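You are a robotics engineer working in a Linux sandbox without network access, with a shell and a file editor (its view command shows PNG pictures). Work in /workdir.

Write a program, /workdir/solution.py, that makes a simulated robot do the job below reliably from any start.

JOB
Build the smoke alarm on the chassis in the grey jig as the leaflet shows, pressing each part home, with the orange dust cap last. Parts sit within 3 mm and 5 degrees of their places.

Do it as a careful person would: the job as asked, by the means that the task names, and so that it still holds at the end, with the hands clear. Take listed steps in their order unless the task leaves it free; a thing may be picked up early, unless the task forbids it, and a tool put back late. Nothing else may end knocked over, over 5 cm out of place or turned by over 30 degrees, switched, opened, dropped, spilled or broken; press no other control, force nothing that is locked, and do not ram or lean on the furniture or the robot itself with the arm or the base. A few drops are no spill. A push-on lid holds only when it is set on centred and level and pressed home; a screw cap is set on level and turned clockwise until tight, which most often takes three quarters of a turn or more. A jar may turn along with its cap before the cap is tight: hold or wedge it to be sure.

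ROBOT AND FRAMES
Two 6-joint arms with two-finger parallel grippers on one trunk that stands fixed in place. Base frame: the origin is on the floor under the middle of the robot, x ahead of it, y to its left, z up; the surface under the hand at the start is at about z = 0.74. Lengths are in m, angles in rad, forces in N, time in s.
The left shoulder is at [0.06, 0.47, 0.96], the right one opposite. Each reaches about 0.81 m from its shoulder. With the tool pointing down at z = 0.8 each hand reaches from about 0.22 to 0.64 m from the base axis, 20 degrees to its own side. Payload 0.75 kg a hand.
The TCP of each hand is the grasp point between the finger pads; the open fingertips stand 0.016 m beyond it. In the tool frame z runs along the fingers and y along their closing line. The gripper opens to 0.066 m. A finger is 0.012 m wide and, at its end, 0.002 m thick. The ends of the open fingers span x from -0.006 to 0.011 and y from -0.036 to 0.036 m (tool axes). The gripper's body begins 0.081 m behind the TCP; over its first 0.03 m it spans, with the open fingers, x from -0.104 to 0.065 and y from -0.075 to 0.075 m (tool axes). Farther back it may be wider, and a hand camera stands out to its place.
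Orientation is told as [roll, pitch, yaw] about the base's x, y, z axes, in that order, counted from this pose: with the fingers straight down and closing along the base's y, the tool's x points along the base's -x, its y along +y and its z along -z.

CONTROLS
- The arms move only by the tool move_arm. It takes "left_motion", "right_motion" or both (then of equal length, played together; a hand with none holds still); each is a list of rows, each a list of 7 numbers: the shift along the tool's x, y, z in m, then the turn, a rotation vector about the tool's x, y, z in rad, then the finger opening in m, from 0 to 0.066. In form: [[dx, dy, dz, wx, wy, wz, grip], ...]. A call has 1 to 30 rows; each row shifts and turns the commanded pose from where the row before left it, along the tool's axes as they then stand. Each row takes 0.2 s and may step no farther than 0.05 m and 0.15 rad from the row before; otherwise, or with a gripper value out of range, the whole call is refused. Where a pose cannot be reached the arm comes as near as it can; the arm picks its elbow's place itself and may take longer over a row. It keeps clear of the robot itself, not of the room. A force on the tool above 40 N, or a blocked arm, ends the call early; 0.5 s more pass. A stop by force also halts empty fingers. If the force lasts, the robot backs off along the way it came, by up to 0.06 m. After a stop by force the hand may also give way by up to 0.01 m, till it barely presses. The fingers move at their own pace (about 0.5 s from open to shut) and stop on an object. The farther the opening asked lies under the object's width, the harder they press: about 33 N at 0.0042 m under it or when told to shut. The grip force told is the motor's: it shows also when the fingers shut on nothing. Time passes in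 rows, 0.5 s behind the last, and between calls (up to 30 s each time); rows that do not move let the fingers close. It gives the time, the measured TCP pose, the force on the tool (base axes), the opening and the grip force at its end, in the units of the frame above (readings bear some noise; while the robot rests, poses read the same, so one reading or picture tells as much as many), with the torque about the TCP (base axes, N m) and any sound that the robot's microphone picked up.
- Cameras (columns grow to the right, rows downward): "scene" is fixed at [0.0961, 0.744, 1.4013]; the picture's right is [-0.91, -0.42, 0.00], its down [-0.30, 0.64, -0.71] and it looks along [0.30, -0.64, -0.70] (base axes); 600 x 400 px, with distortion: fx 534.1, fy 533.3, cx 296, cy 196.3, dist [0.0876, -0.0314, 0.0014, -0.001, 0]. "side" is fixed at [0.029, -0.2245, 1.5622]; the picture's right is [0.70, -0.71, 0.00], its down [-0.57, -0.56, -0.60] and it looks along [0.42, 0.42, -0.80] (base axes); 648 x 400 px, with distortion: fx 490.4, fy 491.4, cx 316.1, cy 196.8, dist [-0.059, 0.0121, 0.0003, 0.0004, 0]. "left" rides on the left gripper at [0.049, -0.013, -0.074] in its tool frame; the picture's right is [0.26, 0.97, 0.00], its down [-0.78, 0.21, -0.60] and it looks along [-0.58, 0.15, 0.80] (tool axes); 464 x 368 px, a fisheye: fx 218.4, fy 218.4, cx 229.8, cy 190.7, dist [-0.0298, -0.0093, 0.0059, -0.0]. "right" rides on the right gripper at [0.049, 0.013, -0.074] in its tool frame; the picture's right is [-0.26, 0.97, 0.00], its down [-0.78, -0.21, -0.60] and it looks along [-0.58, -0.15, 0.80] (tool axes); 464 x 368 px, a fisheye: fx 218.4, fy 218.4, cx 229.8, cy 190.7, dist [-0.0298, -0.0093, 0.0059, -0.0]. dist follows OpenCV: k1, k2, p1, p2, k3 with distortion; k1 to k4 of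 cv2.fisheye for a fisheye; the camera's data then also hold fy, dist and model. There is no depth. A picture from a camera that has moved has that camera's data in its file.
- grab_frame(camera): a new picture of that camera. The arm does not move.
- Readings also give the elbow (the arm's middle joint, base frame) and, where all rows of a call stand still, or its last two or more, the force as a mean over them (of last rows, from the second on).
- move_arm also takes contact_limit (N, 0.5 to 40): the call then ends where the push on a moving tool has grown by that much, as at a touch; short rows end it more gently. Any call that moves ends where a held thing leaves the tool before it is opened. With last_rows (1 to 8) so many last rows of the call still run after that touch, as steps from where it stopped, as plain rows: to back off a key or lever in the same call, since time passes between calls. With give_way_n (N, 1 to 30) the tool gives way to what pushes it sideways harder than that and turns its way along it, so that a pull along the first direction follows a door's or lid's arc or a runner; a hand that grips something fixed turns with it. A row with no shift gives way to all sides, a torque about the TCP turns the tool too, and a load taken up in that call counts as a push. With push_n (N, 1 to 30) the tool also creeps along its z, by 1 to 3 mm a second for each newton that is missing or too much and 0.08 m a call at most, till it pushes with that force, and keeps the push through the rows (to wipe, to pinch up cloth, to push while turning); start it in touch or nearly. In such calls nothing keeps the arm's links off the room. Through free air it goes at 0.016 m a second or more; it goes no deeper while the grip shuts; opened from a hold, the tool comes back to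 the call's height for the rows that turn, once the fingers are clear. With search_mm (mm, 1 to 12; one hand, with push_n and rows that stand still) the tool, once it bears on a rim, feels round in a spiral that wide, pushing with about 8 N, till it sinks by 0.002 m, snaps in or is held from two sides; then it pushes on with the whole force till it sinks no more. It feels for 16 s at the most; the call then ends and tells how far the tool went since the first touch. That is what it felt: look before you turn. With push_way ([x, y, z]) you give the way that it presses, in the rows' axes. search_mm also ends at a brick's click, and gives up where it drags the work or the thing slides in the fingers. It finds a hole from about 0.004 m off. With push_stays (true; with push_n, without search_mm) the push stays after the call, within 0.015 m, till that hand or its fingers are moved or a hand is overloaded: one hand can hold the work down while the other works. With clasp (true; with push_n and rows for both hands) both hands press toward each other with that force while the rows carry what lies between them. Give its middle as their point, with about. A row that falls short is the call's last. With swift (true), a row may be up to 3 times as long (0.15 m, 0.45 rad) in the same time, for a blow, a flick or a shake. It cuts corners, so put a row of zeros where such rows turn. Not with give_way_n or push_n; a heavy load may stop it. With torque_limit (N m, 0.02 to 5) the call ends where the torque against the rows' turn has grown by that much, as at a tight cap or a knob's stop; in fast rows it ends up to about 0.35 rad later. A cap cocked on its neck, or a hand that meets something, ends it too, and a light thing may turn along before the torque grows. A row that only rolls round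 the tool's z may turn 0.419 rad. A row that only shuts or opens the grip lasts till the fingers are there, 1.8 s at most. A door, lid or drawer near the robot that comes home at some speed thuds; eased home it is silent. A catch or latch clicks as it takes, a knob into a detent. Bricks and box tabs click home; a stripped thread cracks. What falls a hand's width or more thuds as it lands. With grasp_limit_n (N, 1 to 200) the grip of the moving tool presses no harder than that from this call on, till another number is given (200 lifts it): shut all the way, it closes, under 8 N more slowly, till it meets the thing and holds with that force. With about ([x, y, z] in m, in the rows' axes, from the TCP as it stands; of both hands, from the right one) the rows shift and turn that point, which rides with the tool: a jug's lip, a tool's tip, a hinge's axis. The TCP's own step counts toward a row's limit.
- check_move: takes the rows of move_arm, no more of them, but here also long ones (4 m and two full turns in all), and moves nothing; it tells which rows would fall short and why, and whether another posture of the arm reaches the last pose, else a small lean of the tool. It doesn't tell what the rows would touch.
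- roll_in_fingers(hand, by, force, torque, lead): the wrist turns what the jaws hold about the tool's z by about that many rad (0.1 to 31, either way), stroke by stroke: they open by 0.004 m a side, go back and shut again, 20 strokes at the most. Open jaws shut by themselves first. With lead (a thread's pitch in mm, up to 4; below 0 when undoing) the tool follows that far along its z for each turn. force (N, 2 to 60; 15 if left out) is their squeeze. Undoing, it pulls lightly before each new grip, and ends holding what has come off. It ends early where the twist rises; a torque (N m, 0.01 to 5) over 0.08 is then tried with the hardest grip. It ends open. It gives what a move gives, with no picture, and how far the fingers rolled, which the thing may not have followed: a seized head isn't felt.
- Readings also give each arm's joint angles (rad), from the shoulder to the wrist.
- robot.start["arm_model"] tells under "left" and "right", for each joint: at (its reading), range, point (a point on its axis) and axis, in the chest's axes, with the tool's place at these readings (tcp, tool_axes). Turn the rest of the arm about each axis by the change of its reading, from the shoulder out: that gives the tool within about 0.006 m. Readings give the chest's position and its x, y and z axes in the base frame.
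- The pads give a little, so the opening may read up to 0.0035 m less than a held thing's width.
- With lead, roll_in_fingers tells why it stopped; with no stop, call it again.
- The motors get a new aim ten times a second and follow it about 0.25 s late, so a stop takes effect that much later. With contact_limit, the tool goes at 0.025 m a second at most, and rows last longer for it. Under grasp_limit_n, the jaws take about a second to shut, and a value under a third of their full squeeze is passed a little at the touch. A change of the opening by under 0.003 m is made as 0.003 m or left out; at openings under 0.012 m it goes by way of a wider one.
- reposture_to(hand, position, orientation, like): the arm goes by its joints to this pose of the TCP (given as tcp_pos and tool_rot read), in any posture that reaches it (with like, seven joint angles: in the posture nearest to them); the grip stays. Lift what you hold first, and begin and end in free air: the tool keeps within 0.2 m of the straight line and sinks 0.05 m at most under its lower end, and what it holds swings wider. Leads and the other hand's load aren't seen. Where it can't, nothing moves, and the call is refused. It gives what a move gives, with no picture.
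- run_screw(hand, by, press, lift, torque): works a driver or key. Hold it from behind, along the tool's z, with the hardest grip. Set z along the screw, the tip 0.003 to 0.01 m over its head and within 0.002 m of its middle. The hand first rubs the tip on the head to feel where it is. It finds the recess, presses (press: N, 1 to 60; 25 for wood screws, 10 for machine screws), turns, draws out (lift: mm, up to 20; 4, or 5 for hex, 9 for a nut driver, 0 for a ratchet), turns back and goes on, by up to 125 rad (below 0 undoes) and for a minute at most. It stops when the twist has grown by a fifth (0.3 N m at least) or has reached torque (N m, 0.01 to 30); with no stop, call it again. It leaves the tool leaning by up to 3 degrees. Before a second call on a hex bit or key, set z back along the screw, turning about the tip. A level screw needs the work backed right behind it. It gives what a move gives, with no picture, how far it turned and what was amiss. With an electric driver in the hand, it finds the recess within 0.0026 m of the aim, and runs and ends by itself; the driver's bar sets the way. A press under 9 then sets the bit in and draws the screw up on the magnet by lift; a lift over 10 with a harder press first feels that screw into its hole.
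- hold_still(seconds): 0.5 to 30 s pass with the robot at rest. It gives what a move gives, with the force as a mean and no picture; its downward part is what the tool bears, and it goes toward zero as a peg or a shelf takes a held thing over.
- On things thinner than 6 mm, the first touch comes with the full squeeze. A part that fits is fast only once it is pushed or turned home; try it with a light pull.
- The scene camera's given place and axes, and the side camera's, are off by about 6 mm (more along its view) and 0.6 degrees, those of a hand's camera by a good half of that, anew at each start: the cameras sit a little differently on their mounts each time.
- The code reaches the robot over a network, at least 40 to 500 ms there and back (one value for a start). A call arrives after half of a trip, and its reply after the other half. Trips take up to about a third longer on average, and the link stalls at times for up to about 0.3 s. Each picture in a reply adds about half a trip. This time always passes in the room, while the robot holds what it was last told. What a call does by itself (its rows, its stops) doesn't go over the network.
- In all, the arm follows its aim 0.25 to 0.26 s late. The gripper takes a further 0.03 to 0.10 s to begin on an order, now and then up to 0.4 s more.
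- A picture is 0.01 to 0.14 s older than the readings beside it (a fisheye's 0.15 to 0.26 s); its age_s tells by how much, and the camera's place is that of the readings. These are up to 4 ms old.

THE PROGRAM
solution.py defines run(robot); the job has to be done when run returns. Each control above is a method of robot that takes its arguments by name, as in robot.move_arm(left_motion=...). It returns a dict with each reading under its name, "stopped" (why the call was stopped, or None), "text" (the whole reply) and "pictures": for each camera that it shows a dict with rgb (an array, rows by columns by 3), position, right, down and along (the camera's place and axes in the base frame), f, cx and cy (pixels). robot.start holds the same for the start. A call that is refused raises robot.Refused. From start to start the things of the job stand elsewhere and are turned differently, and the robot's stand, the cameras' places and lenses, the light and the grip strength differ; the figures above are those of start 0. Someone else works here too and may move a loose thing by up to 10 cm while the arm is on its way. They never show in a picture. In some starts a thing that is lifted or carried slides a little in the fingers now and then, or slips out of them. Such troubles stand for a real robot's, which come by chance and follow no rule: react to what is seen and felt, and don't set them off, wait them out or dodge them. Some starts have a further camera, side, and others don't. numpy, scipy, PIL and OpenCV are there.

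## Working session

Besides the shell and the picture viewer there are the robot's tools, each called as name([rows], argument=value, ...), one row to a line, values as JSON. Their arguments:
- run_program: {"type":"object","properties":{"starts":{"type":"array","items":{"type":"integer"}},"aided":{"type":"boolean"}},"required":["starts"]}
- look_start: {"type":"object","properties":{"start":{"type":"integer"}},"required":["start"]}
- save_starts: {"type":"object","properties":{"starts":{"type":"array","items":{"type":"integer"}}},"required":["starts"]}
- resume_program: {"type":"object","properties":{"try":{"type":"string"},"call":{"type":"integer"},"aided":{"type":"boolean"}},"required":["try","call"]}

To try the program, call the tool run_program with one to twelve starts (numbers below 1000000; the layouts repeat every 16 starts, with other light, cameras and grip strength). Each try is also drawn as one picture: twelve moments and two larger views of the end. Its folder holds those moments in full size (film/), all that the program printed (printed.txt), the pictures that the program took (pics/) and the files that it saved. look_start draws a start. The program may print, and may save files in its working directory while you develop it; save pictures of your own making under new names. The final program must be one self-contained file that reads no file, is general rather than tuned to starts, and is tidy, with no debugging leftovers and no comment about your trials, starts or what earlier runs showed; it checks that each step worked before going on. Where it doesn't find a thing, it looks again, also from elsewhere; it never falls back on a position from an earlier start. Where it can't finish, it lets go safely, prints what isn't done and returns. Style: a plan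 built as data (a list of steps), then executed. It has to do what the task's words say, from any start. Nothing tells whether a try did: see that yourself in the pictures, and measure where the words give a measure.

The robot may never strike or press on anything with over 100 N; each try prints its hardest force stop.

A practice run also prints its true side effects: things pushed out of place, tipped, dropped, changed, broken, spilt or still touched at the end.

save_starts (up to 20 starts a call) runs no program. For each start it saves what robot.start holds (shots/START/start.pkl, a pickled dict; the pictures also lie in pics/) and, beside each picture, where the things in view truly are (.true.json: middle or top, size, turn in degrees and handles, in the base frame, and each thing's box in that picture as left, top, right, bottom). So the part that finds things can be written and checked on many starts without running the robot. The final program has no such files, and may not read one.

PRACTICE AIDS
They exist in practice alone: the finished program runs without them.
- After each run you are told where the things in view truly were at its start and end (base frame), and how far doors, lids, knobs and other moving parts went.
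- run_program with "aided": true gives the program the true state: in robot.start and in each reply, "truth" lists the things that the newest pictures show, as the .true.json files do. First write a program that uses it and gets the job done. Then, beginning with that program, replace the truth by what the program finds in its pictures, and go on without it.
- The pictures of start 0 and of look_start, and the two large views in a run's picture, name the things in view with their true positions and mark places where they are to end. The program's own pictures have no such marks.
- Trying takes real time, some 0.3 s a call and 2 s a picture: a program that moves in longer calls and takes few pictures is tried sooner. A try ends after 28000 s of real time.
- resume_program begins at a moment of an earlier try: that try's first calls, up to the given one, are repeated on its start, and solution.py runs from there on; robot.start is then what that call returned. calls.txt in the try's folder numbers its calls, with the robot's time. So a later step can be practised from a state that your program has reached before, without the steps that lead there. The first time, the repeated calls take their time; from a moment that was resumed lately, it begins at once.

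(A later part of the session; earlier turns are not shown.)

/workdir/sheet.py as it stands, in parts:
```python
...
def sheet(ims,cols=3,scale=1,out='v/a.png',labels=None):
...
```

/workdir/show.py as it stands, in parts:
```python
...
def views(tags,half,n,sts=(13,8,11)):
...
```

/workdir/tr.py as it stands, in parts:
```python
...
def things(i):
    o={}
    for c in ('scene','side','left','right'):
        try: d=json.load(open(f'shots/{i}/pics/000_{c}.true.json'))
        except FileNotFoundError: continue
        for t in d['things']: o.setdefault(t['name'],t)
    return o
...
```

```bash
cd /workdir && cat cam.py && cat ren.py && cat models0.py && cat par_*.json
```

```text
from kin import *
def project(pic,X):
    "camera-frame points -> pixels"
    X=np.asarray(X,float); k=pic['dist']
    if pic['model']=='fisheye':
        r=np.hypot(X[...,0],X[...,1])+1e-12; t=np.arctan2(r,X[...,2]); t2=t*t
        s=t*(1+t2*(k[0]+t2*(k[1]+t2*(k[2]+t2*k[3]))))/r
        return np.stack([pic['cx']+pic['f']*s*X[...,0],pic['cy']+pic['fy']*s*X[...,1]],-1)
    x,y=X[...,0]/X[...,2],X[...,1]/X[...,2]; r2=x*x+y*y; s=1+r2*(k[0]+r2*(k[1]+r2*k[4]))
    return np.stack([pic['cx']+pic['f']*(x*s+2*k[2]*x*y+k[3]*(r2+2*x*x)),pic['cy']+pic['fy']*(y*s+k[2]*(r2+2*y*y)+2*k[3]*x*y)],-1)
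def unproject(pic,uv):
    uv=np.asarray(uv,float); k=pic['dist']
    x,y=(uv[...,0]-pic['cx'])/pic['f'],(uv[...,1]-pic['cy'])/pic['fy']
    if pic['model']=='fisheye':
        r=np.hypot(x,y)+1e-12; t=r.copy()
        for _ in range(6): t2=np.minimum(t*t,3); t=r/(1+t2*(k[0]+t2*(k[1]+t2*(k[2]+t2*k[3]))))
        return np.stack([np.sin(t)*x/r,np.sin(t)*y/r,np.cos(t)],-1)
    a,b=x.copy(),y.copy()
    for _ in range(6):
        r2=a*a+b*b; s=1+r2*(k[0]+r2*(k[1]+r2*k[4]))
        a,b=(x-2*k[2]*a*b-k[3]*(r2+2*a*a))/s,(y-k[2]*(r2+2*b*b)-2*k[3]*a*b)/s
    d=np.stack([a,b,np.ones_like(a)],-1); return d/np.linalg.norm(d,axis=-1,keepdims=True)
def app(T,X): return np.asarray(X)@T[:3,:3].T+T[:3,3]
def virtual(pic,C,target,half,n=300):
    "pinhole view aimed at target, world up on top"
    z=np.array(target)-C[:3,3]; d=np.linalg.norm(z); z/=d
    x=np.cross(z,[0,0,1.]); x=x/np.linalg.norm(x); y=np.cross(z,x)
    u=np.linspace(-half,half,n); U,V=np.meshgrid(u,u)
    P=np.array(target)+U[...,None]*x+V[...,None]*y
    uv=project(pic,app(inv(C),P)).astype(np.float32)
    return cv2.remap(pic['rgb'],uv[...,0],uv[...,1],cv2.INTER_CUBIC)[:,:,::-1]
from cam import *
MM=1e-3
class Convex:
    "convex solid from its corners (mm)"
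    def __init__(s,pts,col):
        from scipy.spatial import ConvexHull
        s.pts=np.array(pts,float)*MM; eq=ConvexHull(s.pts).equations
        eq=eq[np.unique(eq.round(4)+0.0,axis=0,return_index=True)[1]]
        s.n=eq[:,:3]; s.d=-eq[:,3]; s.cols=[col]*len(eq)
        s.hull=np.vstack([s.pts,((s.pts[:,None]+s.pts[None])/2).reshape(-1,3)]) if np.ptp(s.pts,axis=0).max()>0.02 else s.pts
    def hit(s,o,D):
        gap=(s.d-s.n@o).astype(np.float32)
        den=s.n.astype(np.float32)@D
        front=np.flatnonzero(gap<0)
        if not len(front): return
        with np.errstate(divide='ignore',invalid='ignore'):
            inv_t=den/gap[:,None]
        k=inv_t[front].argmin(0); near=inv_t[front].min(0)
        ok=np.flatnonzero(near>np.maximum(inv_t[gap>=0].max(0),0))
        k=front[k[ok]]
        yield ok,1/near[ok],k,s.n[k].T
class Lathe:
    "profile (r,z) in mm turned about z, solid on its left; one colour per segment"
    def __init__(s,prof,cols,at=(0,0,0),R=np.eye(3),cuts=(),arc=None):
        s.prof=np.array(prof,float)*MM; s.cols=cols if isinstance(cols,list) else [cols]*(len(prof)-1)
        s.at=np.array(at,float)*MM; s.R=R; s.cuts=np.array(cuts,float).reshape(-1,3)*MM; s.arc=arc
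        a=np.arange(16)*np.pi/8 if arc is None else np.radians(arc[0]+np.linspace(-1,1,5)*arc[1]); r=s.prof[:,0]
        s.pts=np.array([[q*np.cos(t),q*np.sin(t),z] for t in a for q,z in s.prof])@R.T+s.at
        s.hull=s.pts
    def hit(s,o,D):
        o=(s.R.T@(o-s.at)).astype(np.float32); dx,dy,dz=s.R.T.astype(np.float32)@D
        aa=dx*dx+dy*dy; bb=o[0]*dx+o[1]*dy; cc=o[0]**2+o[1]**2
        for k,((r0,z0),(r1,z1)) in enumerate(zip(s.prof[:-1].astype(np.float32),s.prof[1:].astype(np.float32))):
            with np.errstate(divide='ignore',invalid='ignore'):
                if abs(z1-z0)<1e-6:
                    if (o[2]-z0)*(r0-r1)<=0: continue
                    t=(z0-o[2])/dz; r2=cc+t*(2*bb+t*aa)
                    ok=(t>0)&(r2>=min(r0,r1)**2)&(r2<=max(r0,r1)**2)
                else:
                    b=(r1-r0)/(z1-z0); e=r0+b*(o[2]-z0)
                    A=aa-b*b*dz*dz; B=bb-b*e*dz
                    t=(-B-np.sign(z1-z0)*np.sqrt(B*B-A*(cc-e*e)))/A; z=o[2]+t*dz
                    ok=(t>0)&(z>=min(z0,z1))&(z<=max(z0,z1))
            ok=np.flatnonzero(ok); t=t[ok]; x,y=o[0]+t*dx[ok],o[1]+t*dy[ok]
            if len(s.cuts) or s.arc:
                keep=np.ones(len(ok),bool)
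                for cx,cy,cr in s.cuts: keep&=(x-cx)**2+(y-cy)**2>cr*cr
                if s.arc: keep&=np.cos(np.arctan2(y,x)-np.radians(s.arc[0]))>np.cos(np.radians(s.arc[1]))
                ok,t,x,y=ok[keep],t[keep],x[keep],y[keep]
            L=np.hypot(r1-r0,z1-z0); q=(z1-z0)/L/(np.hypot(x,y)+1e-9)
            yield ok,t,np.full(len(ok),k),s.R@np.stack([x*q,y*q,np.full(len(ok),(r0-r1)/L)])
def box(x0,x1,y0,y1,z0,z1,col): return Convex([(x,y,z) for x in(x0,x1) for y in(y0,y1) for z in(z0,z1)],col)
def block(x,y,w,d,z0,z1,col): return box(x-w/2,x+w/2,y-d/2,y+d/2,z0,z1,col)
def prism(poly,z0,z1,col): return Convex([(x,y,z) for x,y in poly for z in(z0,z1)],col)
def rod(x,y,r,z0,z1,col,**k): return Lathe([(0,z0),(r,z0),(r,z1),(0,z1)],col,(x,y,0),**k)
def tube(x,y,ri,ro,z0,z1,col,**k): return Lathe([(ri,z0),(ro,z0),(ro,z1),(ri,z1),(ri,z0)],col,(x,y,0),**k)
_rays={}
def rays(pic,ss):
    key=(pic['f'],pic['cx'],pic['cy'],ss)
    if key not in _rays:
        h,w=pic['rgb'].shape[:2]
        u,v=np.meshgrid((np.arange(w*ss)+.5)/ss-.5,(np.arange(h*ss)+.5)/ss-.5)
        _rays[key]=np.ascontiguousarray(unproject(pic,np.stack([u,v],-1)).transpose(2,0,1),dtype=np.float32)
    return _rays[key]
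def bounds(pic,X,margin,roi=None):
    h,w=pic['rgb'].shape[:2]; x0,y0,x1,y1=roi or (0,0,w,h)
    uv=project(pic,X); lo=np.floor(uv.min(0)-margin).astype(int); hi=np.ceil(uv.max(0)+margin+1).astype(int)
    b=(max(lo[0],x0),max(lo[1],y0),min(hi[0],x1),min(hi[1],y1))
    return b if b[2]>b[0] and b[3]>b[1] else None
def render(pic,bodies,roi,ss,up):
    "bodies: (solids, camera-from-body). Gives depth, face index, shade and the table of faces"
    x0,y0,x1,y1=roi; W=(x1-x0)*ss; H=(y1-y0)*ss
    depth=np.full(H*W,9,np.float32); face=np.zeros(H*W,np.int32); shade=np.ones(H*W,np.float32)
    cols=[(0,0,0)]; owner=[-1]; RAY=rays(pic,ss); index=np.arange(H*W).reshape(H,W)
    for b,(solids,T) in enumerate(bodies):
        R=T[:3,:3]; o=-R.T@T[:3,3]; u=R.T@up
        for s in solids:
            base=len(cols); cols+=s.cols; owner+=[b]*len(s.cols)
            bb=bounds(pic,app(T,s.hull),2,roi)
            if bb is None: continue
            D=R.T.astype(np.float32)@RAY[:,bb[1]*ss:bb[3]*ss,bb[0]*ss:bb[2]*ss].reshape(3,-1)
            idx=index[(bb[1]-y0)*ss:(bb[3]-y0)*ss,(bb[0]-x0)*ss:(bb[2]-x0)*ss].ravel()
            for ok,t,k,n in s.hit(o,D):
                i=idx[ok]; m=t<depth[i]; i=i[m]
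                depth[i]=t[m]; face[i]=base+k[m]; shade[i]=np.maximum(0.62+0.38*(u@n[:,m]),0.4)
    return depth.reshape(H,W),face.reshape(H,W),shade.reshape(H,W),np.array(cols,np.float32),np.array(owner)
def blur(a,s): return cv2.GaussianBlur(a,(0,0),s) if s>0 else a
def shrink(a,ss): return a if ss==1 else cv2.resize(a,None,fx=1/ss,fy=1/ss,interpolation=cv2.INTER_AREA)
def lens_mask(pic):
    "pixels inside the picture circle"
    return (rays(pic,1)[2]>np.cos(1.07)) if pic['model']=='fisheye' else np.ones(pic['rgb'].shape[:2],bool)
def paint(I,valid,face,shade,cols,ss,psf,reach,free,colors=None):
    "picture that the rendered faces should give, with colours adapted to the real one"
    cover=shrink((face>0).astype(np.float32),ss)
    k=2*reach+1
    out=(cv2.dilate(cover,cv2.getStructuringElement(cv2.MORPH_ELLIPSE,(k,k)))<0.01)&valid
    w=out.astype(np.float32); Iw=I*w[...,None]
    mean=Iw.sum((0,1))/w.sum() if w.any() else I.mean((0,1))
    bg=(blur(Iw,1+reach*0.6)+1e-4*mean)/(blur(w,1+reach*0.6)+1e-4)[...,None]
    bg=np.where(out[...,None],I,bg)*(1-blur(cover,psf))[...,None]
    def image(c): return blur(shrink(c[face]*shade[...,None],ss),psf)
    if colors is not None: return bg+image(colors),colors
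    v=valid.astype(np.float32)[...,None]
    F=image(cols); gain=((I-bg)*F*v).sum((0,1))/((F*F*v).sum((0,1))+1e-3)
    gain=np.clip(gain,0.85*gain.mean(),1.15*gain.mean()); gain=np.clip(gain,0.5,1.7)
    prior=cols*gain; c=prior.copy(); F=F*gain
    if free>0:
        f=face[ss//2::ss,ss//2::ss].ravel(); sh=(shade[ss//2::ss,ss//2::ss]*valid).ravel()
        area=np.bincount(f,sh*sh,len(c))[:,None]; hold=1/free
        for _ in range(3):
            r=blur((I-bg-F)*v,psf).reshape(-1,3)
            g=np.stack([np.bincount(f,r[:,j]*sh,len(c)) for j in range(3)],1)
            c=np.clip(c+(g+hold*(prior-c))/(area+hold),0,400).astype(np.float32); c[0]=0
            F=image(c)
    return bg+F,c
def band(a,s):
    return blur(a,s)-blur(a,2.5*s+2.5)
def flow(pic,X,c):
    "pixel motion of camera points X per shift and turn about c (camera axes): n x 2 x 6"
    u=project(pic,X); e=1e-5
    J=np.stack([(project(pic,X+e*a)-u)/e for a in np.eye(3)],-1)
    return np.concatenate([J,np.cross((X-c)[:,None,:],J)],-1)
def moved(T,d,c):
    R=expm(d[3:]); return frame(R,c+d[:3]-R@c)@T
def diff(T,T0,c):
    D=T@inv(T0); return np.r_[app(D,c)-c,logm(D[:3,:3])]
def points(solids): return np.vstack([s.pts for s in solids])
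LEVELS=((2.5,1,5,0.002),(1.2,1,3,0.02),(0.5,2,2,0.2))
def align(pic,bodies,priors,up,levels=LEVELS,psf=0.7,show=None):
    "priors: {body index: 6x6 information about its given pose}. Gives poses, information, score"
    T=[t for _,t in bodies]; T0=list(T); info={}; score={}
    cen={b:app(T[b],(points(bodies[b][0]).min(0)+points(bodies[b][0]).max(0))/2) for b in priors}
    for sig,ss,reach,free in levels:
        roi=bounds(pic,np.vstack([app(T[b],points(bodies[b][0])) for b in priors]),10+3*sig)
        if roi is None: return T,{},{}
        x0,y0,x1,y1=roi
        I=pic['rgb'][y0:y1,x0:x1].astype(np.float32); valid=lens_mask(pic)[y0:y1,x0:x1]
        depth,face,shade,cols,owner=render(pic,[(s,t) for (s,_),t in zip(bodies,T)],roi,ss,up)
        P,colors=paint(I,valid,face,shade,cols,ss,psf,reach,free)
        P=np.where(valid[...,None],P,I)
        Pb,Ib=band(P,sig),band(I,sig)
        gx,gy=cv2.Scharr(Pb,-1,1,0,scale=1/32),cv2.Scharr(Pb,-1,0,1,scale=1/32)
        k=2*int(2+sig*1.3)*ss+1
        code=np.floor(depth*2e4)*32+owner[face]+1
        code=cv2.erode(code.astype(np.float32),cv2.getStructuringElement(cv2.MORPH_ELLIPSE,(k,k)))[ss//2::ss,ss//2::ss]
        own=(code%32).astype(int)-1; dep=(code//32)/2e4
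        near=depth[ss//2::ss,ss//2::ss]; dep=np.where(near<dep+0.004,near,dep)
        strength=(gx*gx+gy*gy).sum(-1); inside=cv2.erode(valid.astype(np.uint8),np.ones((7,7)),borderValue=0)>0
        for b in priors:
            sel=(own==b)&inside&(strength>(1.0/(1+sig))**2)
            v,u=np.nonzero(sel); step=max(1,len(u)//4000); v,u=v[::step],u[::step]
            if len(u)<12: info[b]=np.zeros((6,6)); score[b]=(0,0); continue
            X=(rays(pic,1)[:,v+y0,u+x0]*dep[v,u]).T.astype(float); F=flow(pic,X,cen[b])
            J=gx[v,u][:,:,None]*F[:,None,0]+gy[v,u][:,:,None]*F[:,None,1]; Tr=T[b]; p=Pb[v,u]
            for it in range(6):
                uv=(project(pic,app(T[b]@inv(Tr),X))-(x0,y0)).astype(np.float32)
                i=cv2.remap(Ib,uv[:,:1],uv[:,1:],cv2.INTER_LINEAR,borderMode=cv2.BORDER_REPLICATE)[:,0]
                r=i-p; e2=(r*r).sum(1); s2=np.median(e2)+1.0
                w=1/(1+e2/(4*s2+0.5*strength[v,u]))*step/(s2/3*40*(1+sig)**2)
                Jw=(J*w[:,None,None]).reshape(-1,6); H=Jw.T@J.reshape(-1,6)
                d=np.linalg.solve(H+priors[b],-Jw.T@r.ravel()-priors[b]@diff(T[b],T0[b],cen[b]))
                T[b]=moved(T[b],d,cen[b])
                if np.abs(F[::10]@d).max()<0.03: break
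            info[b]=H; score[b]=(float((i*p).sum()/np.sqrt((i*i).sum()*(p*p).sum()+1e-6)),len(u)*step)
        if show is not None: show.append(dict(roi=roi,I=I,P=P,colors=colors))
    return T,info,score
def slide(pic,bodies,b,up,reach,sig=1.0):
    "shift body b across the picture to where it matches best"
    solids,T=bodies[b]; X=app(T,points(solids)); roi=bounds(pic,X,6); wide=bounds(pic,X,6+reach)
    if roi is None: return T,0
    x0,y0,x1,y1=roi
    depth,face,shade,cols,owner=render(pic,bodies,roi,1,up)
    big=pic['rgb'][wide[1]:wide[3],wide[0]:wide[2]].astype(np.float32); ok=lens_mask(pic)[wide[1]:wide[3],wide[0]:wide[2]]
    bg=np.median(big[ok],0) if ok.any() else np.zeros(3,np.float32)
    P=np.where(face[...,None]>0,cols[face]*shade[...,None],bg).astype(np.float32)
    mine=(owner[face]==b)&lens_mask(pic)[y0:y1,x0:x1]
    if mine.sum()<10: return T,0
    m=cv2.dilate(mine.astype(np.uint8),np.ones((7,7))).astype(np.float32)[...,None]
    t=band(blur(P,0.9),sig)*m; B=band(big,sig)*ok[...,None]
    pad=(reach-(y0-wide[1]),reach-(wide[3]-y1),reach-(x0-wide[0]),reach-(wide[2]-x1))
    B=cv2.copyMakeBorder(B,*[max(int(p),0) for p in pad],cv2.BORDER_CONSTANT)
    e=(t*t).sum()
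    c=cv2.matchTemplate(B,t,cv2.TM_CCORR)/np.sqrt(e*(np.maximum(cv2.matchTemplate((B*B).sum(-1),m[...,0],cv2.TM_CCORR),0)+0.1*e))
    v,u=np.unravel_index(c.argmax(),c.shape)
    vv,uu=np.nonzero(mine); uv=np.array([uu.mean()+x0,vv.mean()+y0]); dist=np.median(depth[mine])
    T=T.copy(); T[:3,3]+=(unproject(pic,uv+(u-reach,v-reach))-unproject(pic,uv))*dist
    return T,float(c.max())
def weak(p,a): return np.diag([1/p**2]*3+[1/np.radians(a)**2]*3)
from ren import *
WHITE=(175,172,182); JIG=(68,70,74); RED=(140,28,28); DARK=(48,50,54); BLACK=(30,31,35); GREEN=(32,82,52); YELLOW=(175,140,30); BLUE=(35,70,155); STEEL=(170,170,170)
PAR={
'chassis':dict(jw=62.,jd=57.,jh=6.,tx=80.,tw=11.,th=4.,sx=71.,sr=4.5,sh=6.,R=50.5,b0=11.,b1=15.,wo=47.5,wi=45.,wh=21.,f=15.,
  r1=-33.,r2=0.,r3=28.,rl=20.,rw=3.,rh=17.,p1=-20.,p2=17.,py=30.,pw=5.,pd=2.5,ph=21.,kx=35.5,ky=22.,kr=2.5,kh=24.,kc=2.,
  bx=-21.,by=-33.,bi=3.4,bo=5.,bh=29.,ex=21.,ey=-33.,ei=3.4,eo=5.,eh=29.,mw=4.),
'board':dict(t=1.6,xl=-39.,xr=40.,y=27.3,a1=-31.,a2=17.,b1=22.5,b2=10.,c1=31.5,c2=-17.5,d1=-31.5,d2=-17.,ri=17.5,ro=19.2,rh=5.,hx=29.5,hi=8.4,ho=9.8,hh=6.,
  sy=6.5,sw=6.4,sd=4.4,st=1.3,sh=6.,cx=-29.5,cw=12.,cl=35.,ch=2.6,ey=18.,ew=10.,et=1.,eh=15.,qx=9.5,qy=11.,qw=2.,qd=3.5,qh=10.,
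  m1x=-13.5,m1y=23.5,m1w=6.,m1d=3.,m2x=8.,m2y=24.,m2w=8.,m2d=3.,m3x=-12.,m3y=-23.5,m3w=9.,m3d=4.,m4x=4.,m4y=-23.5,m4w=4.,m4d=3.,m5x=14.,m5y=-23.,m5w=5.,m5d=5.,mh=2.6),
'cover':dict(R=50.5,h1=26.,R2=49.,h2=29.,h3=29.5,rt=24.,h4=47.,rt2=22.5,h5=49.,bx=-20.,by=-33.7,br=5.,ex=20.,ey=-33.7,er=4.,hd=3.,lw=32.,ld=19.,g1=31.,g2=35.,g3=39.,gw=1.2,ga=15.,g0=0.,mw=3.,m0=2.,m1=24.,v1=34.,v2=40.,vh=2.5,va=22.,v0=0.,tw=27.,td=5.5,t1=4.,t2=-4.),
}
def chassis(p):
    g=type('P',(),p)
    return [box(-g.jw,g.jw,-g.jd,g.jd,0,g.jh,JIG),box(-g.tx,g.tx,-g.tw,g.tw,0,g.th,JIG),
      rod(-g.sx,0,g.sr,g.th,g.sh,STEEL),rod(g.sx,0,g.sr,g.th,g.sh,STEEL),
      Lathe([(g.R,g.b0),(g.R,g.b1),(g.wo,g.b1),(g.wo,g.wh),(g.wi,g.wh),(g.wi,g.f),(0,g.f)],WHITE),
      *[block(x,0,g.rw,2*g.rl,g.f-1,g.rh,WHITE) for x in(g.r1,g.r2,g.r3)],
      *[block(x,g.py,g.pw,g.pd,g.f-1,g.ph,WHITE) for x in(g.p1,g.p2)],Lathe([(g.kr,g.f-1),(g.kr,g.kh),(0.8,g.kh+g.kc),(0,g.kh+g.kc)],WHITE,(g.kx,g.ky,0)),
      tube(g.bx,g.by,g.bi,g.bo,g.f-1,g.bh,[DARK,DARK,(62,64,68),(22,22,24)]),tube(g.ex,g.ey,g.ei,g.eo,g.f-1,g.eh,[RED,RED,(165,40,38),(65,10,10)]),
      rod(g.bx,g.by,g.bi,g.f,g.f+.5,BLACK),rod(g.ex,g.ey,g.ei,g.f,g.f+.5,BLACK),
      box(-g.mw/2,g.mw/2,-g.R-.2,-g.wo,g.b0,g.b1+.2,RED)]
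def board(p):
    g=type('P',(),p)
    S=[prism([(g.xl,g.d2),(g.xl,g.a2),(g.a1,g.y),(g.b1,g.y),(g.xr,g.b2),(g.xr,g.c2),(g.c1,-g.y),(g.d1,-g.y)],0,g.t,GREEN),
      tube(0,0,g.ri,g.ro,1,g.rh,BLACK),tube(g.hx,0,g.hi,g.ho,1,g.hh,BLACK),block(g.cx,0,g.cw,g.cl,1,g.ch,DARK),
      block(g.cx,g.ey,g.ew,g.et,1,g.eh,RED),block(g.cx,-g.ey,g.ew,g.et,1,g.eh,STEEL)]
    S+=[block(g.cx+a*g.qx,b*g.qy,g.qw,g.qd,1,g.qh,BLACK) for a in(-1,1) for b in(-1,1)]
    for y,c in((-g.sy,YELLOW),(g.sy,BLUE)):
        for a in(-1,1): S+=[block(a*(g.sw+g.st/2),y,g.st,2*(g.sd+g.st),1,g.sh,c),block(0,y+a*(g.sd+g.st/2),2*g.sw,g.st,1,g.sh,c)]
    S+=[block(p[f'm{i}x'],p[f'm{i}y'],p[f'm{i}w'],p[f'm{i}d'],1,g.mh,DARK) for i in range(1,6)]
    return S
def cover(p):
    g=type('P',(),p)
    S=[Lathe([(g.R,0),(g.R,g.h1),(g.R2,g.h2),(g.rt,g.h3),(g.rt,g.h4),(g.rt2,g.h5),(0,g.h5)],WHITE,cuts=[(g.bx,g.by,g.br),(g.ex,g.ey,g.er)]),
      block(0,0,g.lw,g.ld,g.h5-1,g.h5+.1,(130,45,48)),box(-g.mw/2,g.mw/2,-g.R-.2,-g.R+1,g.m0,g.m1,RED)]
    for x,y,r in((g.bx,g.by,g.br),(g.ex,g.ey,g.er)):
        S+=[Lathe([(r,g.h2+.3),(r,g.h2-g.hd),(r,g.h2-12),(0,g.h2-12)],[WHITE,BLACK,BLACK],(x,y,0))]
    S+=[Lathe([(r+g.gw/2,g.h3+.1),(r-g.gw/2,g.h3+.1)],BLACK,arc=(g.g0,g.ga)) for r in(g.g1,g.g2,g.g3)]
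    S+=[Lathe([(g.rt+.1,z-g.vh/2),(g.rt+.1,z+g.vh/2)],(60,60,65),arc=(g.v0+a,g.va)) for z in(g.v1,g.v2) for a in range(0,360,60)]
    S+=[block(0,y,g.tw,g.td,g.h5-1,g.h5+.15,(165,100,105)) for y in(g.t1,g.t2)]
    return S
BUILD={'chassis':chassis,'board':board,'cover':cover}
NAME={'chassis':'alarm chassis','board':'small circuit board','cover':'alarm cover'}
{"t": 1.6, "xl": -39.53, "xr": 39.76, "y": 27.3, "a1": -31.43, "a2": 16.98, "b1": 22.07, "b2": 10.12, "c1": 31.77, "c2": -17.21, "d1": -31.53, "d2": -17.19, "ri": 17.47, "ro": 19.27, "rh": 3.17, "hx": 30.3, "hi": 8.38, "ho": 9.49, "hh": 5.38, "sy": 6.74, "sw": 6.15, "sd": 4.19, "st": 1.58, "sh": 5.48, "cx": -30.19, "cw": 12.02, "cl": 36.43, "ch": 2.7, "ey": 18.92, "ew": 10.41, "et": 0.88, "eh": 14.53, "qx": 9.81, "qy": 10.91, "qw": 2.17, "qd": 3.54, "qh": 7.81, "m1x": -13.66, "m1y": 23.28, "m1w": 5.64, "m1d": 2.7, "m2x": 8.14, "m2y": 23.74, "m2w": 7.69, "m2d": 2.53, "m3x": -11.7, "m3y": -23.47, "m3w": 8.41, "m3d": 4.04, "m4x": 4.12, "m4y": -23.85, "m4w": 3.45, "m4d": 2.75, "m5x": 14.0, "m5y": -22.91, "m5w": 4.63, "m5d": 4.82, "mh": 3.76}{"jw": 62.44, "jd": 57.43, "jh": 7.8, "tx": 82.05, "tw": 12.18, "th": 4.01, "sx": 72.19, "sr": 4.29, "sh": 6.52, "R": 50.5, "b0": 14.3, "b1": 17.38, "wo": 47.04, "wi": 44.11, "wh": 23.78, "f": 17.92, "r1": -32.02, "r2": 0.04, "r3": 28.05, "rl": 20.06, "rw": 4.14, "rh": 20.56, "p1": -20.98, "p2": 15.06, "py": 29.75, "pw": 5.44, "pd": 2.72, "ph": 23.72, "kx": 34.53, "ky": 22.42, "kr": 3.1, "kh": 24.21, "kc": 2.68, "bx": -19.5, "by": -33.9, "bi": 3.29, "bo": 5.0, "bh": 29.18, "ex": 19.64, "ey": -33.83, "ei": 3.53, "eo": 4.86, "eh": 29.27, "mw": 3.72}{"R": 50.5, "h1": 24.56, "R2": 48.7, "h2": 27.68, "h3": 29.71, "rt": 23.81, "h4": 47.36, "rt2": 21.73, "h5": 49.0, "bx": -19.74, "by": -33.83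, "br": 5.36, "ex": 19.45, "ey": -33.76, "er": 3.97, "hd": 1.23, "lw": 33.89, "ld": 18.82, "g1": 32.86, "g2": 36.32, "g3": 39.77, "gw": 1.2, "ga": 13.84, "g0": 0.0, "mw": 3.83, "m0": 0.74, "m1": 19.83, "v1": 34.42, "v2": 40.94, "vh": 0.1, "va": 21, "v0": 0, "tw": 22.81, "td": 4.48, "t1": 3.41, "t2": -3.42}
```

View /workdir/start0/pics/000_scene.png

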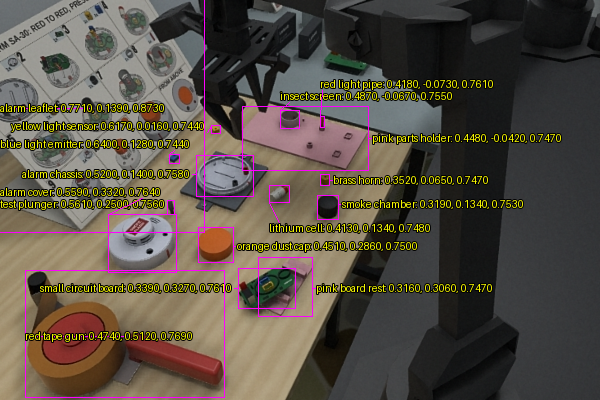

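```bash
cd /workdir && cat tr.py sheet.py show.py geo.py cal.py obs.py ex4.py; ls runs runs/007_start13; python -c "
from tr import *
for i in range(16):
    print('--',i)
    for t in (things(i).values() if isinstance(things(i),dict) else things(i)):
        n=t['name']
        if 'tape' in n or 'leaflet' in n: continue
        print('  %-22s'%n,[round(x*1000) for x in t['centre']],t.get('yaw'),t.get('tilt'))
" | head -40
```

```text
import json,glob,pickle,numpy as np
def things(i):
    o={}
    for c in ('scene','side','left','right'):
        try: d=json.load(open(f'shots/{i}/pics/000_{c}.true.json'))
        except FileNotFoundError: continue
        for t in d['things']: o.setdefault(t['name'],t)
    return o
def load(i): return pickle.load(open(f'shots/{i}/start.pkl','rb'))
import cv2,numpy as np,sys
def sheet(ims,cols=3,scale=1,out='v/a.png',labels=None):
    ims=[cv2.imread(i) if isinstance(i,str) else i for i in ims]
    ims=[cv2.resize(i,None,fx=scale,fy=scale,interpolation=cv2.INTER_CUBIC) if scale!=1 else i.copy() for i in ims]
    H=max(i.shape[0] for i in ims);W=max(i.shape[1] for i in ims)
    rows=(len(ims)+cols-1)//cols
    o=np.zeros((rows*H,cols*W,3),np.uint8)
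    for k,i in enumerate(ims):
        if labels: cv2.putText(i,str(labels[k]),(3,14),0,0.5,(0,255,255),1)
        o[k//cols*H:k//cols*H+i.shape[0],k%cols*W:k%cols*W+i.shape[1]]=i
    cv2.imwrite(out,o)
if __name__=='__main__':
    sheet(sys.argv[3:],int(sys.argv[1]),float(sys.argv[2]),labels=[a.split('/')[-1][:-4] for a in sys.argv[3:]])
import pickle,sys
from cam import *; from sheet import *; from tr import *
def views(tags,half,n,sts=(13,8,11)):
    ims=[];lab=[]
    for tag in tags:
      for st in sts:
        L=pickle.load(open(f'runs/006_start{st}/log.pkl','rb')); T=things(st)
        for i,l in enumerate(L):
            if l['tag']==tag:
                ims.append(virtual(l['pic'],campose(l['pic']),T[l['tag']]['centre'],half,n)); lab.append(f'{st}:{i}')
    return ims,lab
def ortho(pic,C,O,z,half,n,grid=0.01):
    u=np.linspace(-half,half,n); U,V=np.meshgrid(u,-u)
    P=app(O,np.stack([U,V,np.full_like(U,z)],-1))
    uv=project(pic,app(inv(C),P)).astype(np.float32)
    im=cv2.remap(pic['rgb'],uv[...,0],uv[...,1],cv2.INTER_CUBIC)[:,:,::-1].copy()
    im=np.clip(im*1.4,0,255).astype(np.uint8)
    if grid:
      for g in np.arange(-int(half/grid),int(half/grid)+1):
        k=int(round((g*grid+half)/(2*half)*(n-1)))
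        for j in np.arange(-int(half/grid),int(half/grid)+1):
            m=int(round((j*grid+half)/(2*half)*(n-1)))
            cv2.drawMarker(im,(k,m),(255,255,0) if g*j else (0,0,255),0,5,1)
        cv2.putText(im,str(int(round(g*grid*1000))),(k-8,n-3),0,0.35,(255,255,255)); cv2.putText(im,str(int(round(-g*grid*1000))),(0,k+4),0,0.35,(255,255,255))
    return im
def opose(t): return frame(rz(np.radians(t['yaw'])),[t['centre'][0],t['centre'][1],0.74])
import time,sys,json,os
os.environ['OPENBLAS_NUM_THREADS']='1'
from show import *; from models0 import *
cv2.setNumThreads(1)
def refine(build,p,V,fixed,iters=3,psf=0.7,ss=2,step=0.35,prior=1.0,verbose=True,posprior=None):
    "V: list of dict(pic,T,up,others)"
    keys=[k for k in p if k not in fixed]; n=len(keys)
    for it in range(iters):
        S=build(p); A=np.zeros((n,n)); b=np.zeros(n); sc=[]
        alt=[(build({**p,k:p[k]+step/2}),build({**p,k:p[k]-step/2})) for k in keys]
        for v in V:
            pic=v['pic']; oth=v.get('others',[]); pri=v.get('prior',weak(.01,5))
            T,H,s=align(pic,[(S,v['T'])]+oth,{0:pri},v['up'],LEVELS[1:]+LEVELS[2:],psf); v['T']=T=T[0]; sc.append(s[0][0]); v['score']=s[0][0]
            roi=bounds(pic,app(T,points(S)),8); x0,y0,x1,y1=roi
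            I=pic['rgb'][y0:y1,x0:x1].astype(np.float32); valid=lens_mask(pic)[y0:y1,x0:x1]
            d,f,sh,cols,ow=render(pic,[(S,T)]+oth,roi,ss,v['up'])
            P,c=paint(I,valid,f,sh,cols,ss,psf,2,0.2)
            cover=shrink((f>0).astype(np.float32),ss); out=(cv2.dilate(cover,np.ones((5,5)))<0.01)&valid
            w=out.astype(np.float32); bg=(blur(I*w[...,None],2.2)+1e-4*I.mean((0,1)))/(blur(w,2.2)+1e-4)[...,None]
            bg=np.where(out[...,None],I,bg)
            def img(S,T):
                d,f,sh,_,_=render(pic,[(S,T)]+oth,roi,ss,v['up']); f=np.minimum(f,len(c)-1)
                return blur(shrink(c[f]*sh[...,None],ss),psf)+bg*(1-blur(shrink((f>0).astype(np.float32),ss),psf))[...,None]
            r=band(np.where(valid[...,None],I-P,0),0.5); m=cv2.erode(valid.astype(np.uint8),np.ones((7,7)))>0
            m&=cv2.dilate(cover,np.ones((7,7)))>0
            e2=(r*r).sum(-1)[m]; s2=np.median(e2)+2; w=np.repeat(1/(1+e2/(12*s2))/s2,3).astype(np.float32)
            cen=T[:3,3]; J=[band(img(a,T)-img(b_,T),0.5)[m].ravel()/step for a,b_ in alt]
            hs=[.0004]*3+[.0004/np.abs(points(S)).max()]*3
            for k in range(6):
                e=np.eye(6)[k]*hs[k]/2; J.append(band(img(S,moved(T,e,cen))-img(S,moved(T,-e,cen)),0.5)[m].ravel()/hs[k])
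            J=np.array(J); Hh=((J*w)@J.T).astype(float)/30; g=((J*w)@r[m].ravel()).astype(float)/30
            Hp=np.linalg.inv(Hh[n:,n:]+pri); A+=Hh[:n,:n]-Hh[:n,n:]@Hp@Hh[n:,:n]; b+=g[:n]-Hh[:n,n:]@Hp@g[n:]
        d=np.clip(1.3*np.linalg.solve(A+np.eye(n)/prior**2,b),-1.2,1.2); sd=np.sqrt(np.diag(np.linalg.inv(A+np.eye(n)/25)))
        for k,x in zip(keys,d): p[k]=round(p[k]+float(x),2)
        if verbose: print('it',it,'score %.3f'%np.mean(sc),'step %.2f'%np.abs(d).mean(),flush=True)
    if verbose: print(' '.join(f'{k}={p[k]}'+('?' if s>0.3 else '') for k,s in zip(keys,sd)))
    return p
def load_par(m):
    p=dict(PAR[m])
    if os.path.exists(f'par_{m}.json'): p.update({k:v for k,v in json.load(open(f'par_{m}.json')).items() if k in p})
    return p
FIX={'chassis':['R','jh','b0'],'board':['y','t'],'cover':['R','h5']}
if __name__=='__main__':
    m=sys.argv[1]; p=load_par(m); S=BUILD[m](p); V=[]
    for st in (13,8,11):
        L=pickle.load(open(f'runs/006_start{st}/log.pkl','rb')); TT=things(st)
        for i,l in enumerate(L):
            if l['tag']!=NAME[m]: continue
            pic=l['pic']; C=campose(pic); T0=inv(C)@opose(TT[NAME[m]]); up=C[2,:3]
            T,sc=slide(pic,[(S,T0)],0,up,30); T,H,s=align(pic,[(S,T)],{0:weak(.01,5)},up,LEVELS[:1]+LEVELS)
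            V.append(dict(pic=pic,T=T[0],up=up))
    V=V[::int(sys.argv[3])] if len(sys.argv)>3 else V
    p=refine(BUILD[m],p,V,FIX[m],int(sys.argv[2])); json.dump(p,open(f'par_{m}.json','w'))
    ims=[]
    for v in V[::max(1,len(V)//3)][:3]+V[-1:]:
        sh=[]; align(v['pic'],[(BUILD[m](p),v['T'])],{0:weak(.01,5)},v['up'],LEVELS[2:],show=sh)
        I,P=sh[-1]['I'],sh[-1]['P']; ims+=[np.clip(x[:,:,::-1],0,255).astype(np.uint8) for x in (I*1.3,P*1.3,128+2*band(I-P,0.3))]
    sheet(ims,6,1.2,out=f'v/{m}.png')
from geo import *
from scipy.optimize import least_squares
np.set_printoptions(precision=2,suppress=True,linewidth=170)
O=pickle.load(open('obs.pkl','rb'))
J=[0,1,3,4,5,6]
for st in (13,8,11,0):
  for h in SIDE:
    V=[o for o in O if o['st']==st and o['h']==h]
    if len(V)<8: continue
    ms=sorted({o['m'] for o in V})
    def res(x,mode,raw=False):
        r=[]
        for o in V:
            T=rpose(o['r'],h); q=np.array(o['r'][h+'_joint angles']); dq=np.zeros(7); dq[J]=x[6:12]*.01
            E=fk(h,q+dq)@inv(fk(h,q))
            if mode>=1: E=frame(np.eye(3),x[12:15]*.001)@E
            C=E@o['C']@frame(expm(x[3:6]*.01),x[:3]*.001)
            k=18+4*ms.index(o['m']); W=frame(np.eye(3),[x[k]*.001,x[k+1]*.001,0])@o['O']@frame(rz(x[k+2]*.01))
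            P=inv(C)@W; sc=o['T'].copy(); sc[:3,3]*=1+x[k+3]*.01
            d=diff(sc,P,o['cen']); d=np.r_[C[:3,:3]@d[:3]*1000,np.degrees(C[:3,:3]@d[3:])]
            r.append(d if raw else d/[.4,.4,.4,.25,.25,.25])
        if raw: return np.array(r)
        return np.r_[np.ravel(r),x[:3]/3,x[3:6]/.6,x[6:12]/4,x[12:15]/10,x[15:18],np.ravel([x[18+4*i:22+4*i]/[.6,.6,.5,1] for i in range(len(ms))])]
    for mode in (0,1):
        f=least_squares(res,np.zeros(18+4*len(ms)),args=(mode,),loss='soft_l1'); x=f.x
        R=res(x,mode,True)
        print(st,h,len(V),'mode',mode,'rms',np.sqrt((R**2).mean(0)),'cam',x[:3],x[3:6]*.573,'dq',x[6:12]*.573,'t',x[12:15],'scale',x[21::4],ms)
from geo import *
out=[]
for run,st in (('006',13),('006',8),('006',11),('004',0)):
    L=pickle.load(open(f'runs/{run}_start{st}/log.pkl','rb')); TT=things(st)
    for m in BUILD:
        if st==0 and m=='board': continue
        S=BUILD[m](load_par(m))
        for i,l in enumerate(L):
            if l['cam'] not in SIDE: continue
            pic=l['pic']; C=campose(pic); T0=inv(C)@opose(TT[NAME[m]]); up=C[2,:3]
            uv=project(pic,T0[:3,3])
            if np.linalg.norm(T0[:3,3])>0.22 or not(60<uv[0]<400 and 25<uv[1]<150): continue
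            T,sc=slide(pic,[(S,T0)],0,up,30); T,H,s=align(pic,[(S,T)],{0:weak(.01,5)},up,LEVELS[:1]+LEVELS+LEVELS[2:])
            if not s or s[0][0]<0.7: continue
            cen=app(T[0],(points(S).min(0)+points(S).max(0))/2)
            out.append(dict(st=st,h=l['cam'],m=m,i=i,T=T[0],H=H[0],cen=cen,C=C,r=l['r'],O=opose(TT[NAME[m]]),s=s[0][0],cmd=l['cmd']))
pickle.dump(out,open('obs.pkl','wb')); print(len(out))
def run(robot):
    np.set_printoptions(precision=1,suppress=True,linewidth=170)
    g=Rig(robot)
    home={h:radial(h,[0.27,-SIDE[h]*0.3,1.0],0,0) for h in SIDE}
    for h in SIDE: g.go(h,home[h])
    g.pic('scene'); c=np.array(g.truth['alarm chassis']['centre'])
    h=min(SIDE,key=lambda k:np.linalg.norm(c-shoulder(k)))
    def J(v): o=np.zeros(7); o[JOINTS]=np.array(v)*1e-3; return o
    def err(r,q): return (ik(h,rpose(r,h))-q)[JOINTS]*1000
    for tilt,roll in ((20,0),(40,150)):
        P=radial(h,c+[0,0,0.06],tilt,roll); g.go(h,up(P,.05),P); q=ik(h,P); say('POSE',tilt,roll,q.round(2),reach(h,P))
        for s in (1,-1,1,-1):
            v=J(s*np.array([30,-30,30,40,-40,40]))
            r=g.play(h,[fk(h,q+v*u) for u in (.5,1,1,.6,.3,0)]); e=err(r,q)
            tau=jac(h,q).T@np.r_[r[h+'_ft_force'],r[h+'_wrist_torque']]
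            g.pic(h,'alarm chassis'); r=g.play(h,[P]); say('lag',s,e,'tau*10',tau*10,'later',err(r,q))
        b=np.array([7,-14,16,12,-14,10])
        for name,amps,rep in (('A',[1.6,1.3,1.1,.95,.8,.65,.5,.3],1),('B',[1.6,1.3,1.1,.95,.8,.65,.5,.3],2),('C',[3,2.6,2.3,2,1.8,1.6,1.4,1.2,1,.8,.6],1),('D',[2,1.8,1.6,1.4,1.2,1.1,1,.9,.8,.7,.6,.5,.4],2)):
            for s in (1,-1,1,-1):
                v=J(s*np.array([30,-30,30,40,-40,40]))
                g.play(h,[fk(h,q+v*u) for u in (.5,1,1,.6,.3,0)])
                r=g.play(h,[fk(h,q+J(b*a*(-1)**k)) for k,a in enumerate(amps) for _ in range(rep)]+[P])
                say('degauss',name,s,err(r,q),(rpose(r,h)-P)[:3,3]*1000,r['time_s'])
    for k in SIDE:
        g.go(k,up(g.cmd[k],.04),home[k])
    for k in SIDE:
        P=radial(k,[0.36,-SIDE[k]*0.12,0.86],0,SIDE[k]*60); g.go(k,P)
        for w in (0.066,0.05,0.035,0.02,0.008,0.0,0.066):
            g.grip[k]=w; r=g.play(k,[P]*3); g.pic(k,'fingers'); say(k,w,r[k+'_finger_gap'],r[k+'_finger_force'],r['time_s'])
        g.go(k,home[k])
    g.save()
runs:
002_start8
003_start0
004_start0
005_start0
005_start1
005_start2
005_start6
006_start11
006_start13
006_start8
007_start13
007_start9

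runs/007_start13:
calls.txt
film
film.png
log.pkl
moves.pkl
pics
printed.txt
solution.py
trace.txt
-- 0
  insect screen          [487, -67, 755] -20.0 0
  test plunger           [561, 250, 756] -94.0 0
  red light pipe         [418, -73, 761] 90.0 0
  small circuit board    [339, 327, 761] -125.0 21
  blue light emitter     [640, 128, 744] -4.0 90
  yellow light sensor    [617, 16, 744] -122.0 90
  lithium cell           [413, 134, 748] 162.0 0
  brass horn             [352, 65, 747] 142.0 0
  smoke chamber          [319, 134, 753] -5.0 0
  alarm cover            [559, 332, 764] -91.0 0
  orange dust cap        [451, 286, 750] -119.0 0
  pink board rest        [316, 306, 747] -94.0 0
  alarm chassis          [520, 140, 758] -90.0 0
  pink parts holder      [448, -42, 747] -90.0 0
-- 1
  insect screen          [451, -83, 755] -74.0 0
  test plunger           [358, 116, 756] 150.0 0
  red light pipe         [363, -105, 761] 93.0 0
  small circuit board    [349, -43, 762] -154.0 5
  blue light emitter     [274, -4, 746] -14.0 90
  yellow light sensor    [414, -142, 744] -172.0 90
  lithium cell           [572, -53, 748] 172.0 0
  brass horn             [353, 148, 747] -163.0 0
  smoke chamber          [473, -13, 759] -103.0 0
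  alarm cover            [501, 235, 764] -119.0 0
  orange dust cap        [349, 227, 750] 94.0 0
  pink board rest        [275, 220, 747] -90.0 0
  alarm chassis          [470, 90, 758] -90.0 0
  pink parts holder      [392, -72, 747] -87.0 0
-- 2
  insect screen          [321, -105, 755] -165.0 0
  test plunger           [600, -211, 756] -39.0 0
  red light pipe         [351, -184, 761] 87.0 0
  small circuit board    [348, 13, 747] 161.0 0
  blue light emitter     [403, -221, 749] -12.0 141
  yellow light sensor    [601, 69, 744] -77.0 90
  lithium cell           [585, -72, 748] -30.0 0
  brass horn             [595, -145, 747] -63.0 0
  smoke chamber          [272, -161, 759] 160.0 0Exception ignored on flushing sys.stdout:
BrokenPipeError: [Errno 32] Broken pipe
```

```bash
cd /workdir && cat > lay.py <<'E'
from tr import *
N=['alarm chassis','small circuit board','yellow light sensor','blue light emitter','lithium cell','brass horn','smoke chamber','insect screen','red light pipe','test plunger','alarm cover','orange dust cap','pink parts holder','pink board rest']
if __name__=='__main__':
  print('  ',' | '.join(n.split()[-1][:7] for n in N))
  for i in range(16):
    T=things(i); o=[]
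    for n in N:
        t=T.get(n)
        o.append('?' if t is None else '%d,%d,%d'%(round(t['centre'][0]*1000),round(t['centre'][1]*1000),round(t['centre'][2]*1000-740))+(' y%d'%t['yaw'] if n in N[1:5]+N[10:11]+N[12:] else '')+(' t%d'%t['tilt'] if t['tilt'] else ''))
    print(i,'|'.join(o))
E
python lay.py; cat start0/pics/000_scene.true.json 2>/dev/null | head -30; ls start0/pics pics v
```

```text
   chassis | board | sensor | emitter | cell | horn | chamber | screen | pipe | plunger | cover | cap | holder | rest
0 520,140,18|339,327,21 y-125 t21|617,16,4 y-122 t90|640,128,4 y-4 t90|413,134,8 y162|352,65,7|319,134,13|487,-67,15|418,-73,21|561,250,16|559,332,24 y-91|451,286,10|448,-42,7 y-90|316,306,7 y-94
1 470,90,18|349,-43,22 y-154 t5|414,-142,4 y-172 t90|274,-4,6 y-14 t90|572,-53,8 y172|353,148,7|473,-13,19|451,-83,15|363,-105,21|358,116,16|501,235,24 y-119|349,227,10|392,-72,7 y-87|275,220,7 y-90
2 470,-10,18|348,13,7 y161|601,69,4 y-77 t90|403,-221,9 y-12 t141|585,-72,8 y-30|595,-145,7|272,-161,19|321,-105,15|351,-184,21|600,-211,16|454,165,24 y-171|345,149,10|382,-154,7 y-93|275,120,7 y-90
3 520,140,18|596,382,7 y-22|500,1,10 y12 t90|300,-70,4 y-42 t90|374,-92,11 y136 t121|635,151,7|445,-41,19|377,-3,15|410,-46,21|616,-84,16|464,299,24 y81|326,162,10|440,-15,7 y-90|325,270,7 y-90
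4 520,-60,18|343,7,15 y-76 t11|409,-127,4 y142 t90|309,-100,4 y30 t90|543,-232,14 y-13|553,59,7|604,150,13|611,-170,9|410,-246,21|395,201,16|505,164,24 y-89|442,51,10|440,-215,7 y-90|329,68,7 y-86
5 ?|282,258,21 y-109|374,186,4 y36 t90|561,27,4 y20 t90|350,61,8 y-17|326,-8,13|277,-109,19|444,-149,9|360,-96,21|391,-67,22|475,271,24 y28|288,119,10|390,-65,7 y-90|282,257,7 y-109
6 470,90,18|324,24,11 y-12 t6|457,-40,10 y164 t90|550,-8,4 y28 t90|471,1,15 y0 t2|359,107,7|435,-155,13|546,-111,9|360,-96,21|494,-108,22|423,304,24 y-82|373,182,10|390,-65,7 y-90|275,220,7 y-90
7 470,90,18|292,177,18 y157 t15|510,-18,4 y96 t90|281,54,4 y106 t90|289,-74,14 y-77|567,133,7|360,-115,19|343,82,9|303,-106,21|473,-89,16|520,260,24 y-66|384,333,10|332,-75,7 y-90|261,206,7 y-53
8 520,-60,18|307,-42,7 y-97|299,-206,4 y99 t90|387,-35,4 y148 t90|380,-313,8 y89 t91|326,-136,8 t91|414,22,13|632,-163,9|422,-230,21|397,-93,16|577,119,24 y178|395,96,10|455,-202,7 y-96|325,70,7 y-90
9 520,-60,18|346,-25,7 y162|429,-307,4 y-55 t90|372,-126,4 y142 t90|685,-217,8 y77|329,-190,13|288,-134,13|358,-296,12 t9|410,-246,21|426,66,16|522,134,24 y64|338,190,10|440,-215,7 y-90|325,70,7 y-90
10 520,40,18|326,193,18 y18 t15|286,-89,4 y133 t90|269,-176,4 y14 t90|546,-58,14 y121|618,75,7|312,53,13|408,67,9|410,-146,21|375,-159,22|590,214,24 y-89|436,227,10|440,-115,7 y-90|291,184,7 y-102
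11 470,90,18|361,302,7 y97|236,113,4 y38 t90|337,198,4 y124 t90|373,123,8 y-81|564,156,7|581,40,13|496,-142,13 t13|390,-99,21|320,118,16|547,242,24 y-86|306,56,10|421,-68,7 y-91|275,220,7 y-90
12 520,140,18|313,281,21 y-80|372,93,4 y174 t90|294,-3,4 y-126 t90|297,139,8 y21|517,54,10 t37|489,252,13|562,-88,13 t11|417,-49,21|416,384,16|544,360,24 y10|407,230,10|447,-18,7 y-90|313,280,7 y-80
13 520,140,18|342,131,7 y173|419,124,4 y-101 t90|419,302,4 y-99 t90|281,-40,8 y41|434,-104,7|603,-74,13|411,15,15|410,-46,21|436,225,16|528,314,24 y147|364,375,10|440,-15,7 y-90|325,270,7 y-90
14 520,40,18|281,216,20 y96 t17|324,-15,4 y-64 t90|383,76,4 y-34 t90|380,-109,14 y-65 t119|532,-154,13|604,-153,13|391,13,9|407,-155,21|414,-182,22|563,219,24 y-10|380,208,10|434,-122,7 y-85|289,180,7 y-98
15 470,90,18|374,331,7 y87|547,-86,10 y93 t90|530,-57,10 y-64 t90|566,106,8 y-3|258,49,7|558,53,13|326,34,9|406,-105,21|357,141,16|503,245,24 y-52|381,216,10|437,-75,7 y-91|275,220,7 y-90
pics:

start0/pics:
000_left.json
000_left.png
000_right.json
000_right.png
000_scene.json
000_scene.png
000_side.json
000_side.png

v:
a.png
b.png
board.png
chassis.png
cover.png
m0.png
m1.png
m2.png
m3.png
```

```bash
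cd /workdir && ls runs/00{2,3,4}*/ runs/002_start8/pics runs/003_start0/pics src; cat ex1.py ex2.py
```

```text
runs/002_start8/:
pics

runs/002_start8/pics:
000_left.json
000_left.png
000_right.json
000_right.png
000_scene.json
000_scene.png
000_side.json
000_side.png

runs/003_start0/:
calls.txt
film
film.png
log.pkl
pics
printed.txt
solution.py

runs/003_start0/pics:
000_left.json
000_left.png
000_right.json
000_right.png
000_scene.json
000_scene.png
000_side.json
000_side.png
002_right.json
002_right.png
005_left.json
005_left.png
007_left.json
007_left.png
009_left.json
009_left.png
012_left.json
012_left.png
014_left.json
014_left.png
016_left.json
016_left.png
020_left.json
020_left.png
023_left.json
023_left.png
025_left.json
025_left.png
027_left.json
027_left.png
030_left.json
030_left.png
032_left.json
032_left.png

runs/004_start0/:
calls.txt
film
film.png
log.pkl
pics
printed.txt
solution.py

src:
def run(robot):
    g=Rig(robot); T=dict(g.truth)
    g.go('right',radial('right',[0.3,-0.3,1.0],0,0))
    for i in range(3): g.go('left',g.cmd['left'])
    for y in (0.29,0.19,0.09,-0.01):
        for x,z in ((0.79,0.93),(0.735,0.85),(0.70,0.79)):
            for tilt in (20,30,40,50,60):
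                P=look('left',[x,y,z],0.125,tilt,0,off=0)
                if reach('left',P)<0.59: break
            else: continue
            g.go('left',P); g.pic('left','leaf')
    g.go('left',radial('left',[0.45,0.2,0.92],0,0))
    for n in ('alarm chassis','small circuit board','alarm cover','blue light emitter','test plunger','lithium cell','brass horn','smoke chamber','orange dust cap'):
        c=np.array(T[n]['centre']); top=T[n]['foot_top_z'][1]
        for tilt,roll in ((30,160),(30,90),(10,0),(30,-90)):
            for d in np.arange(0.06,0.2,0.005):
                P=look('left',c,d,tilt,roll)
                low=min((P@[0,y,0.016,1])[2] for y in(-.036,.036))
                if low>max(top+0.012,0.795): break
            if reach('left',P)>0.595: print('skip',n,tilt,roll); continue
            U=g.cmd['left'].copy(); U[2,3]=max(U[2,3],0.86); U[:2,3]-=0.01*U[:2,2]
            if reach('left',U)<0.6: g.go('left',U,still=0,quiet=True)
            U=P.copy(); U[2,3]=max(U[2,3],0.86)
            if reach('left',U)<0.6: g.go('left',U,still=0,quiet=True)
            g.go('left',P); g.pic('left',n)
    g.go('left',radial('left',[0.35,0.3,0.95],0,0))
    g.save()
def run(robot):
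    t0=time.time()
    g=Rig(robot); h='left'
    g.go('right',radial('right',[0.3,-0.3,1.0],0,0))
    P=radial(h,[0.47,0.12,0.85],10,0)
    g.go(h,P)
    for i in range(3): g.go(h,P)
    B=g.cmd[h].copy(); M0=rpose(g.last,h)
    rad=rz(np.arctan2(0.12-0.47,0.41))
    for ax in range(3):
        out=[];x=0
        for d in [1]*8+[-1]*12+[1]*4:
            x+=d; T=B.copy(); T[:3,3]+=rad[:,ax]*x*0.001
            r=g.go(h,T,still=0,quiet=True); m=rad.T@(rpose(r,h)-M0)[:3,3]*1000
            out.append('%d:(%.1f %.1f %.1f)'%(x,*m))
        print('axis',ax,' '.join(out), r['time_s'])
    for k in range(3):
        for ax in range(3):
            for sg in (1,-1):
                T=B.copy(); T[:3,3]+=rad[:,ax]*0.04*sg
                g.go(h,T,still=0,quiet=True); r=g.go(h,B,still=1,quiet=True)
                print(ax,sg,(rad.T@(rpose(r,h)-M0)[:3,3]*1000).round(1),end='; ')
        print()
    print('wall',t0,time.time())
```

```bash
cd /workdir && python -c "
from show import *
ims,lab=views(['yellow light sensor','blue light emitter','lithium cell','brass horn'],0.025,170)
ims=[np.clip(i*1.3,0,255).astype(np.uint8) for i in ims]
sheet(ims,9,1,labels=lab)
ims,lab=views(['smoke chamber','insect screen','red light pipe','test plunger','orange dust cap'],0.035,170)
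ims=[np.clip(i*1.3,0,255).astype(np.uint8) for i in ims]
sheet(ims,9,1,out='v/b.png',labels=lab)
"
```

```text
(no output)
```

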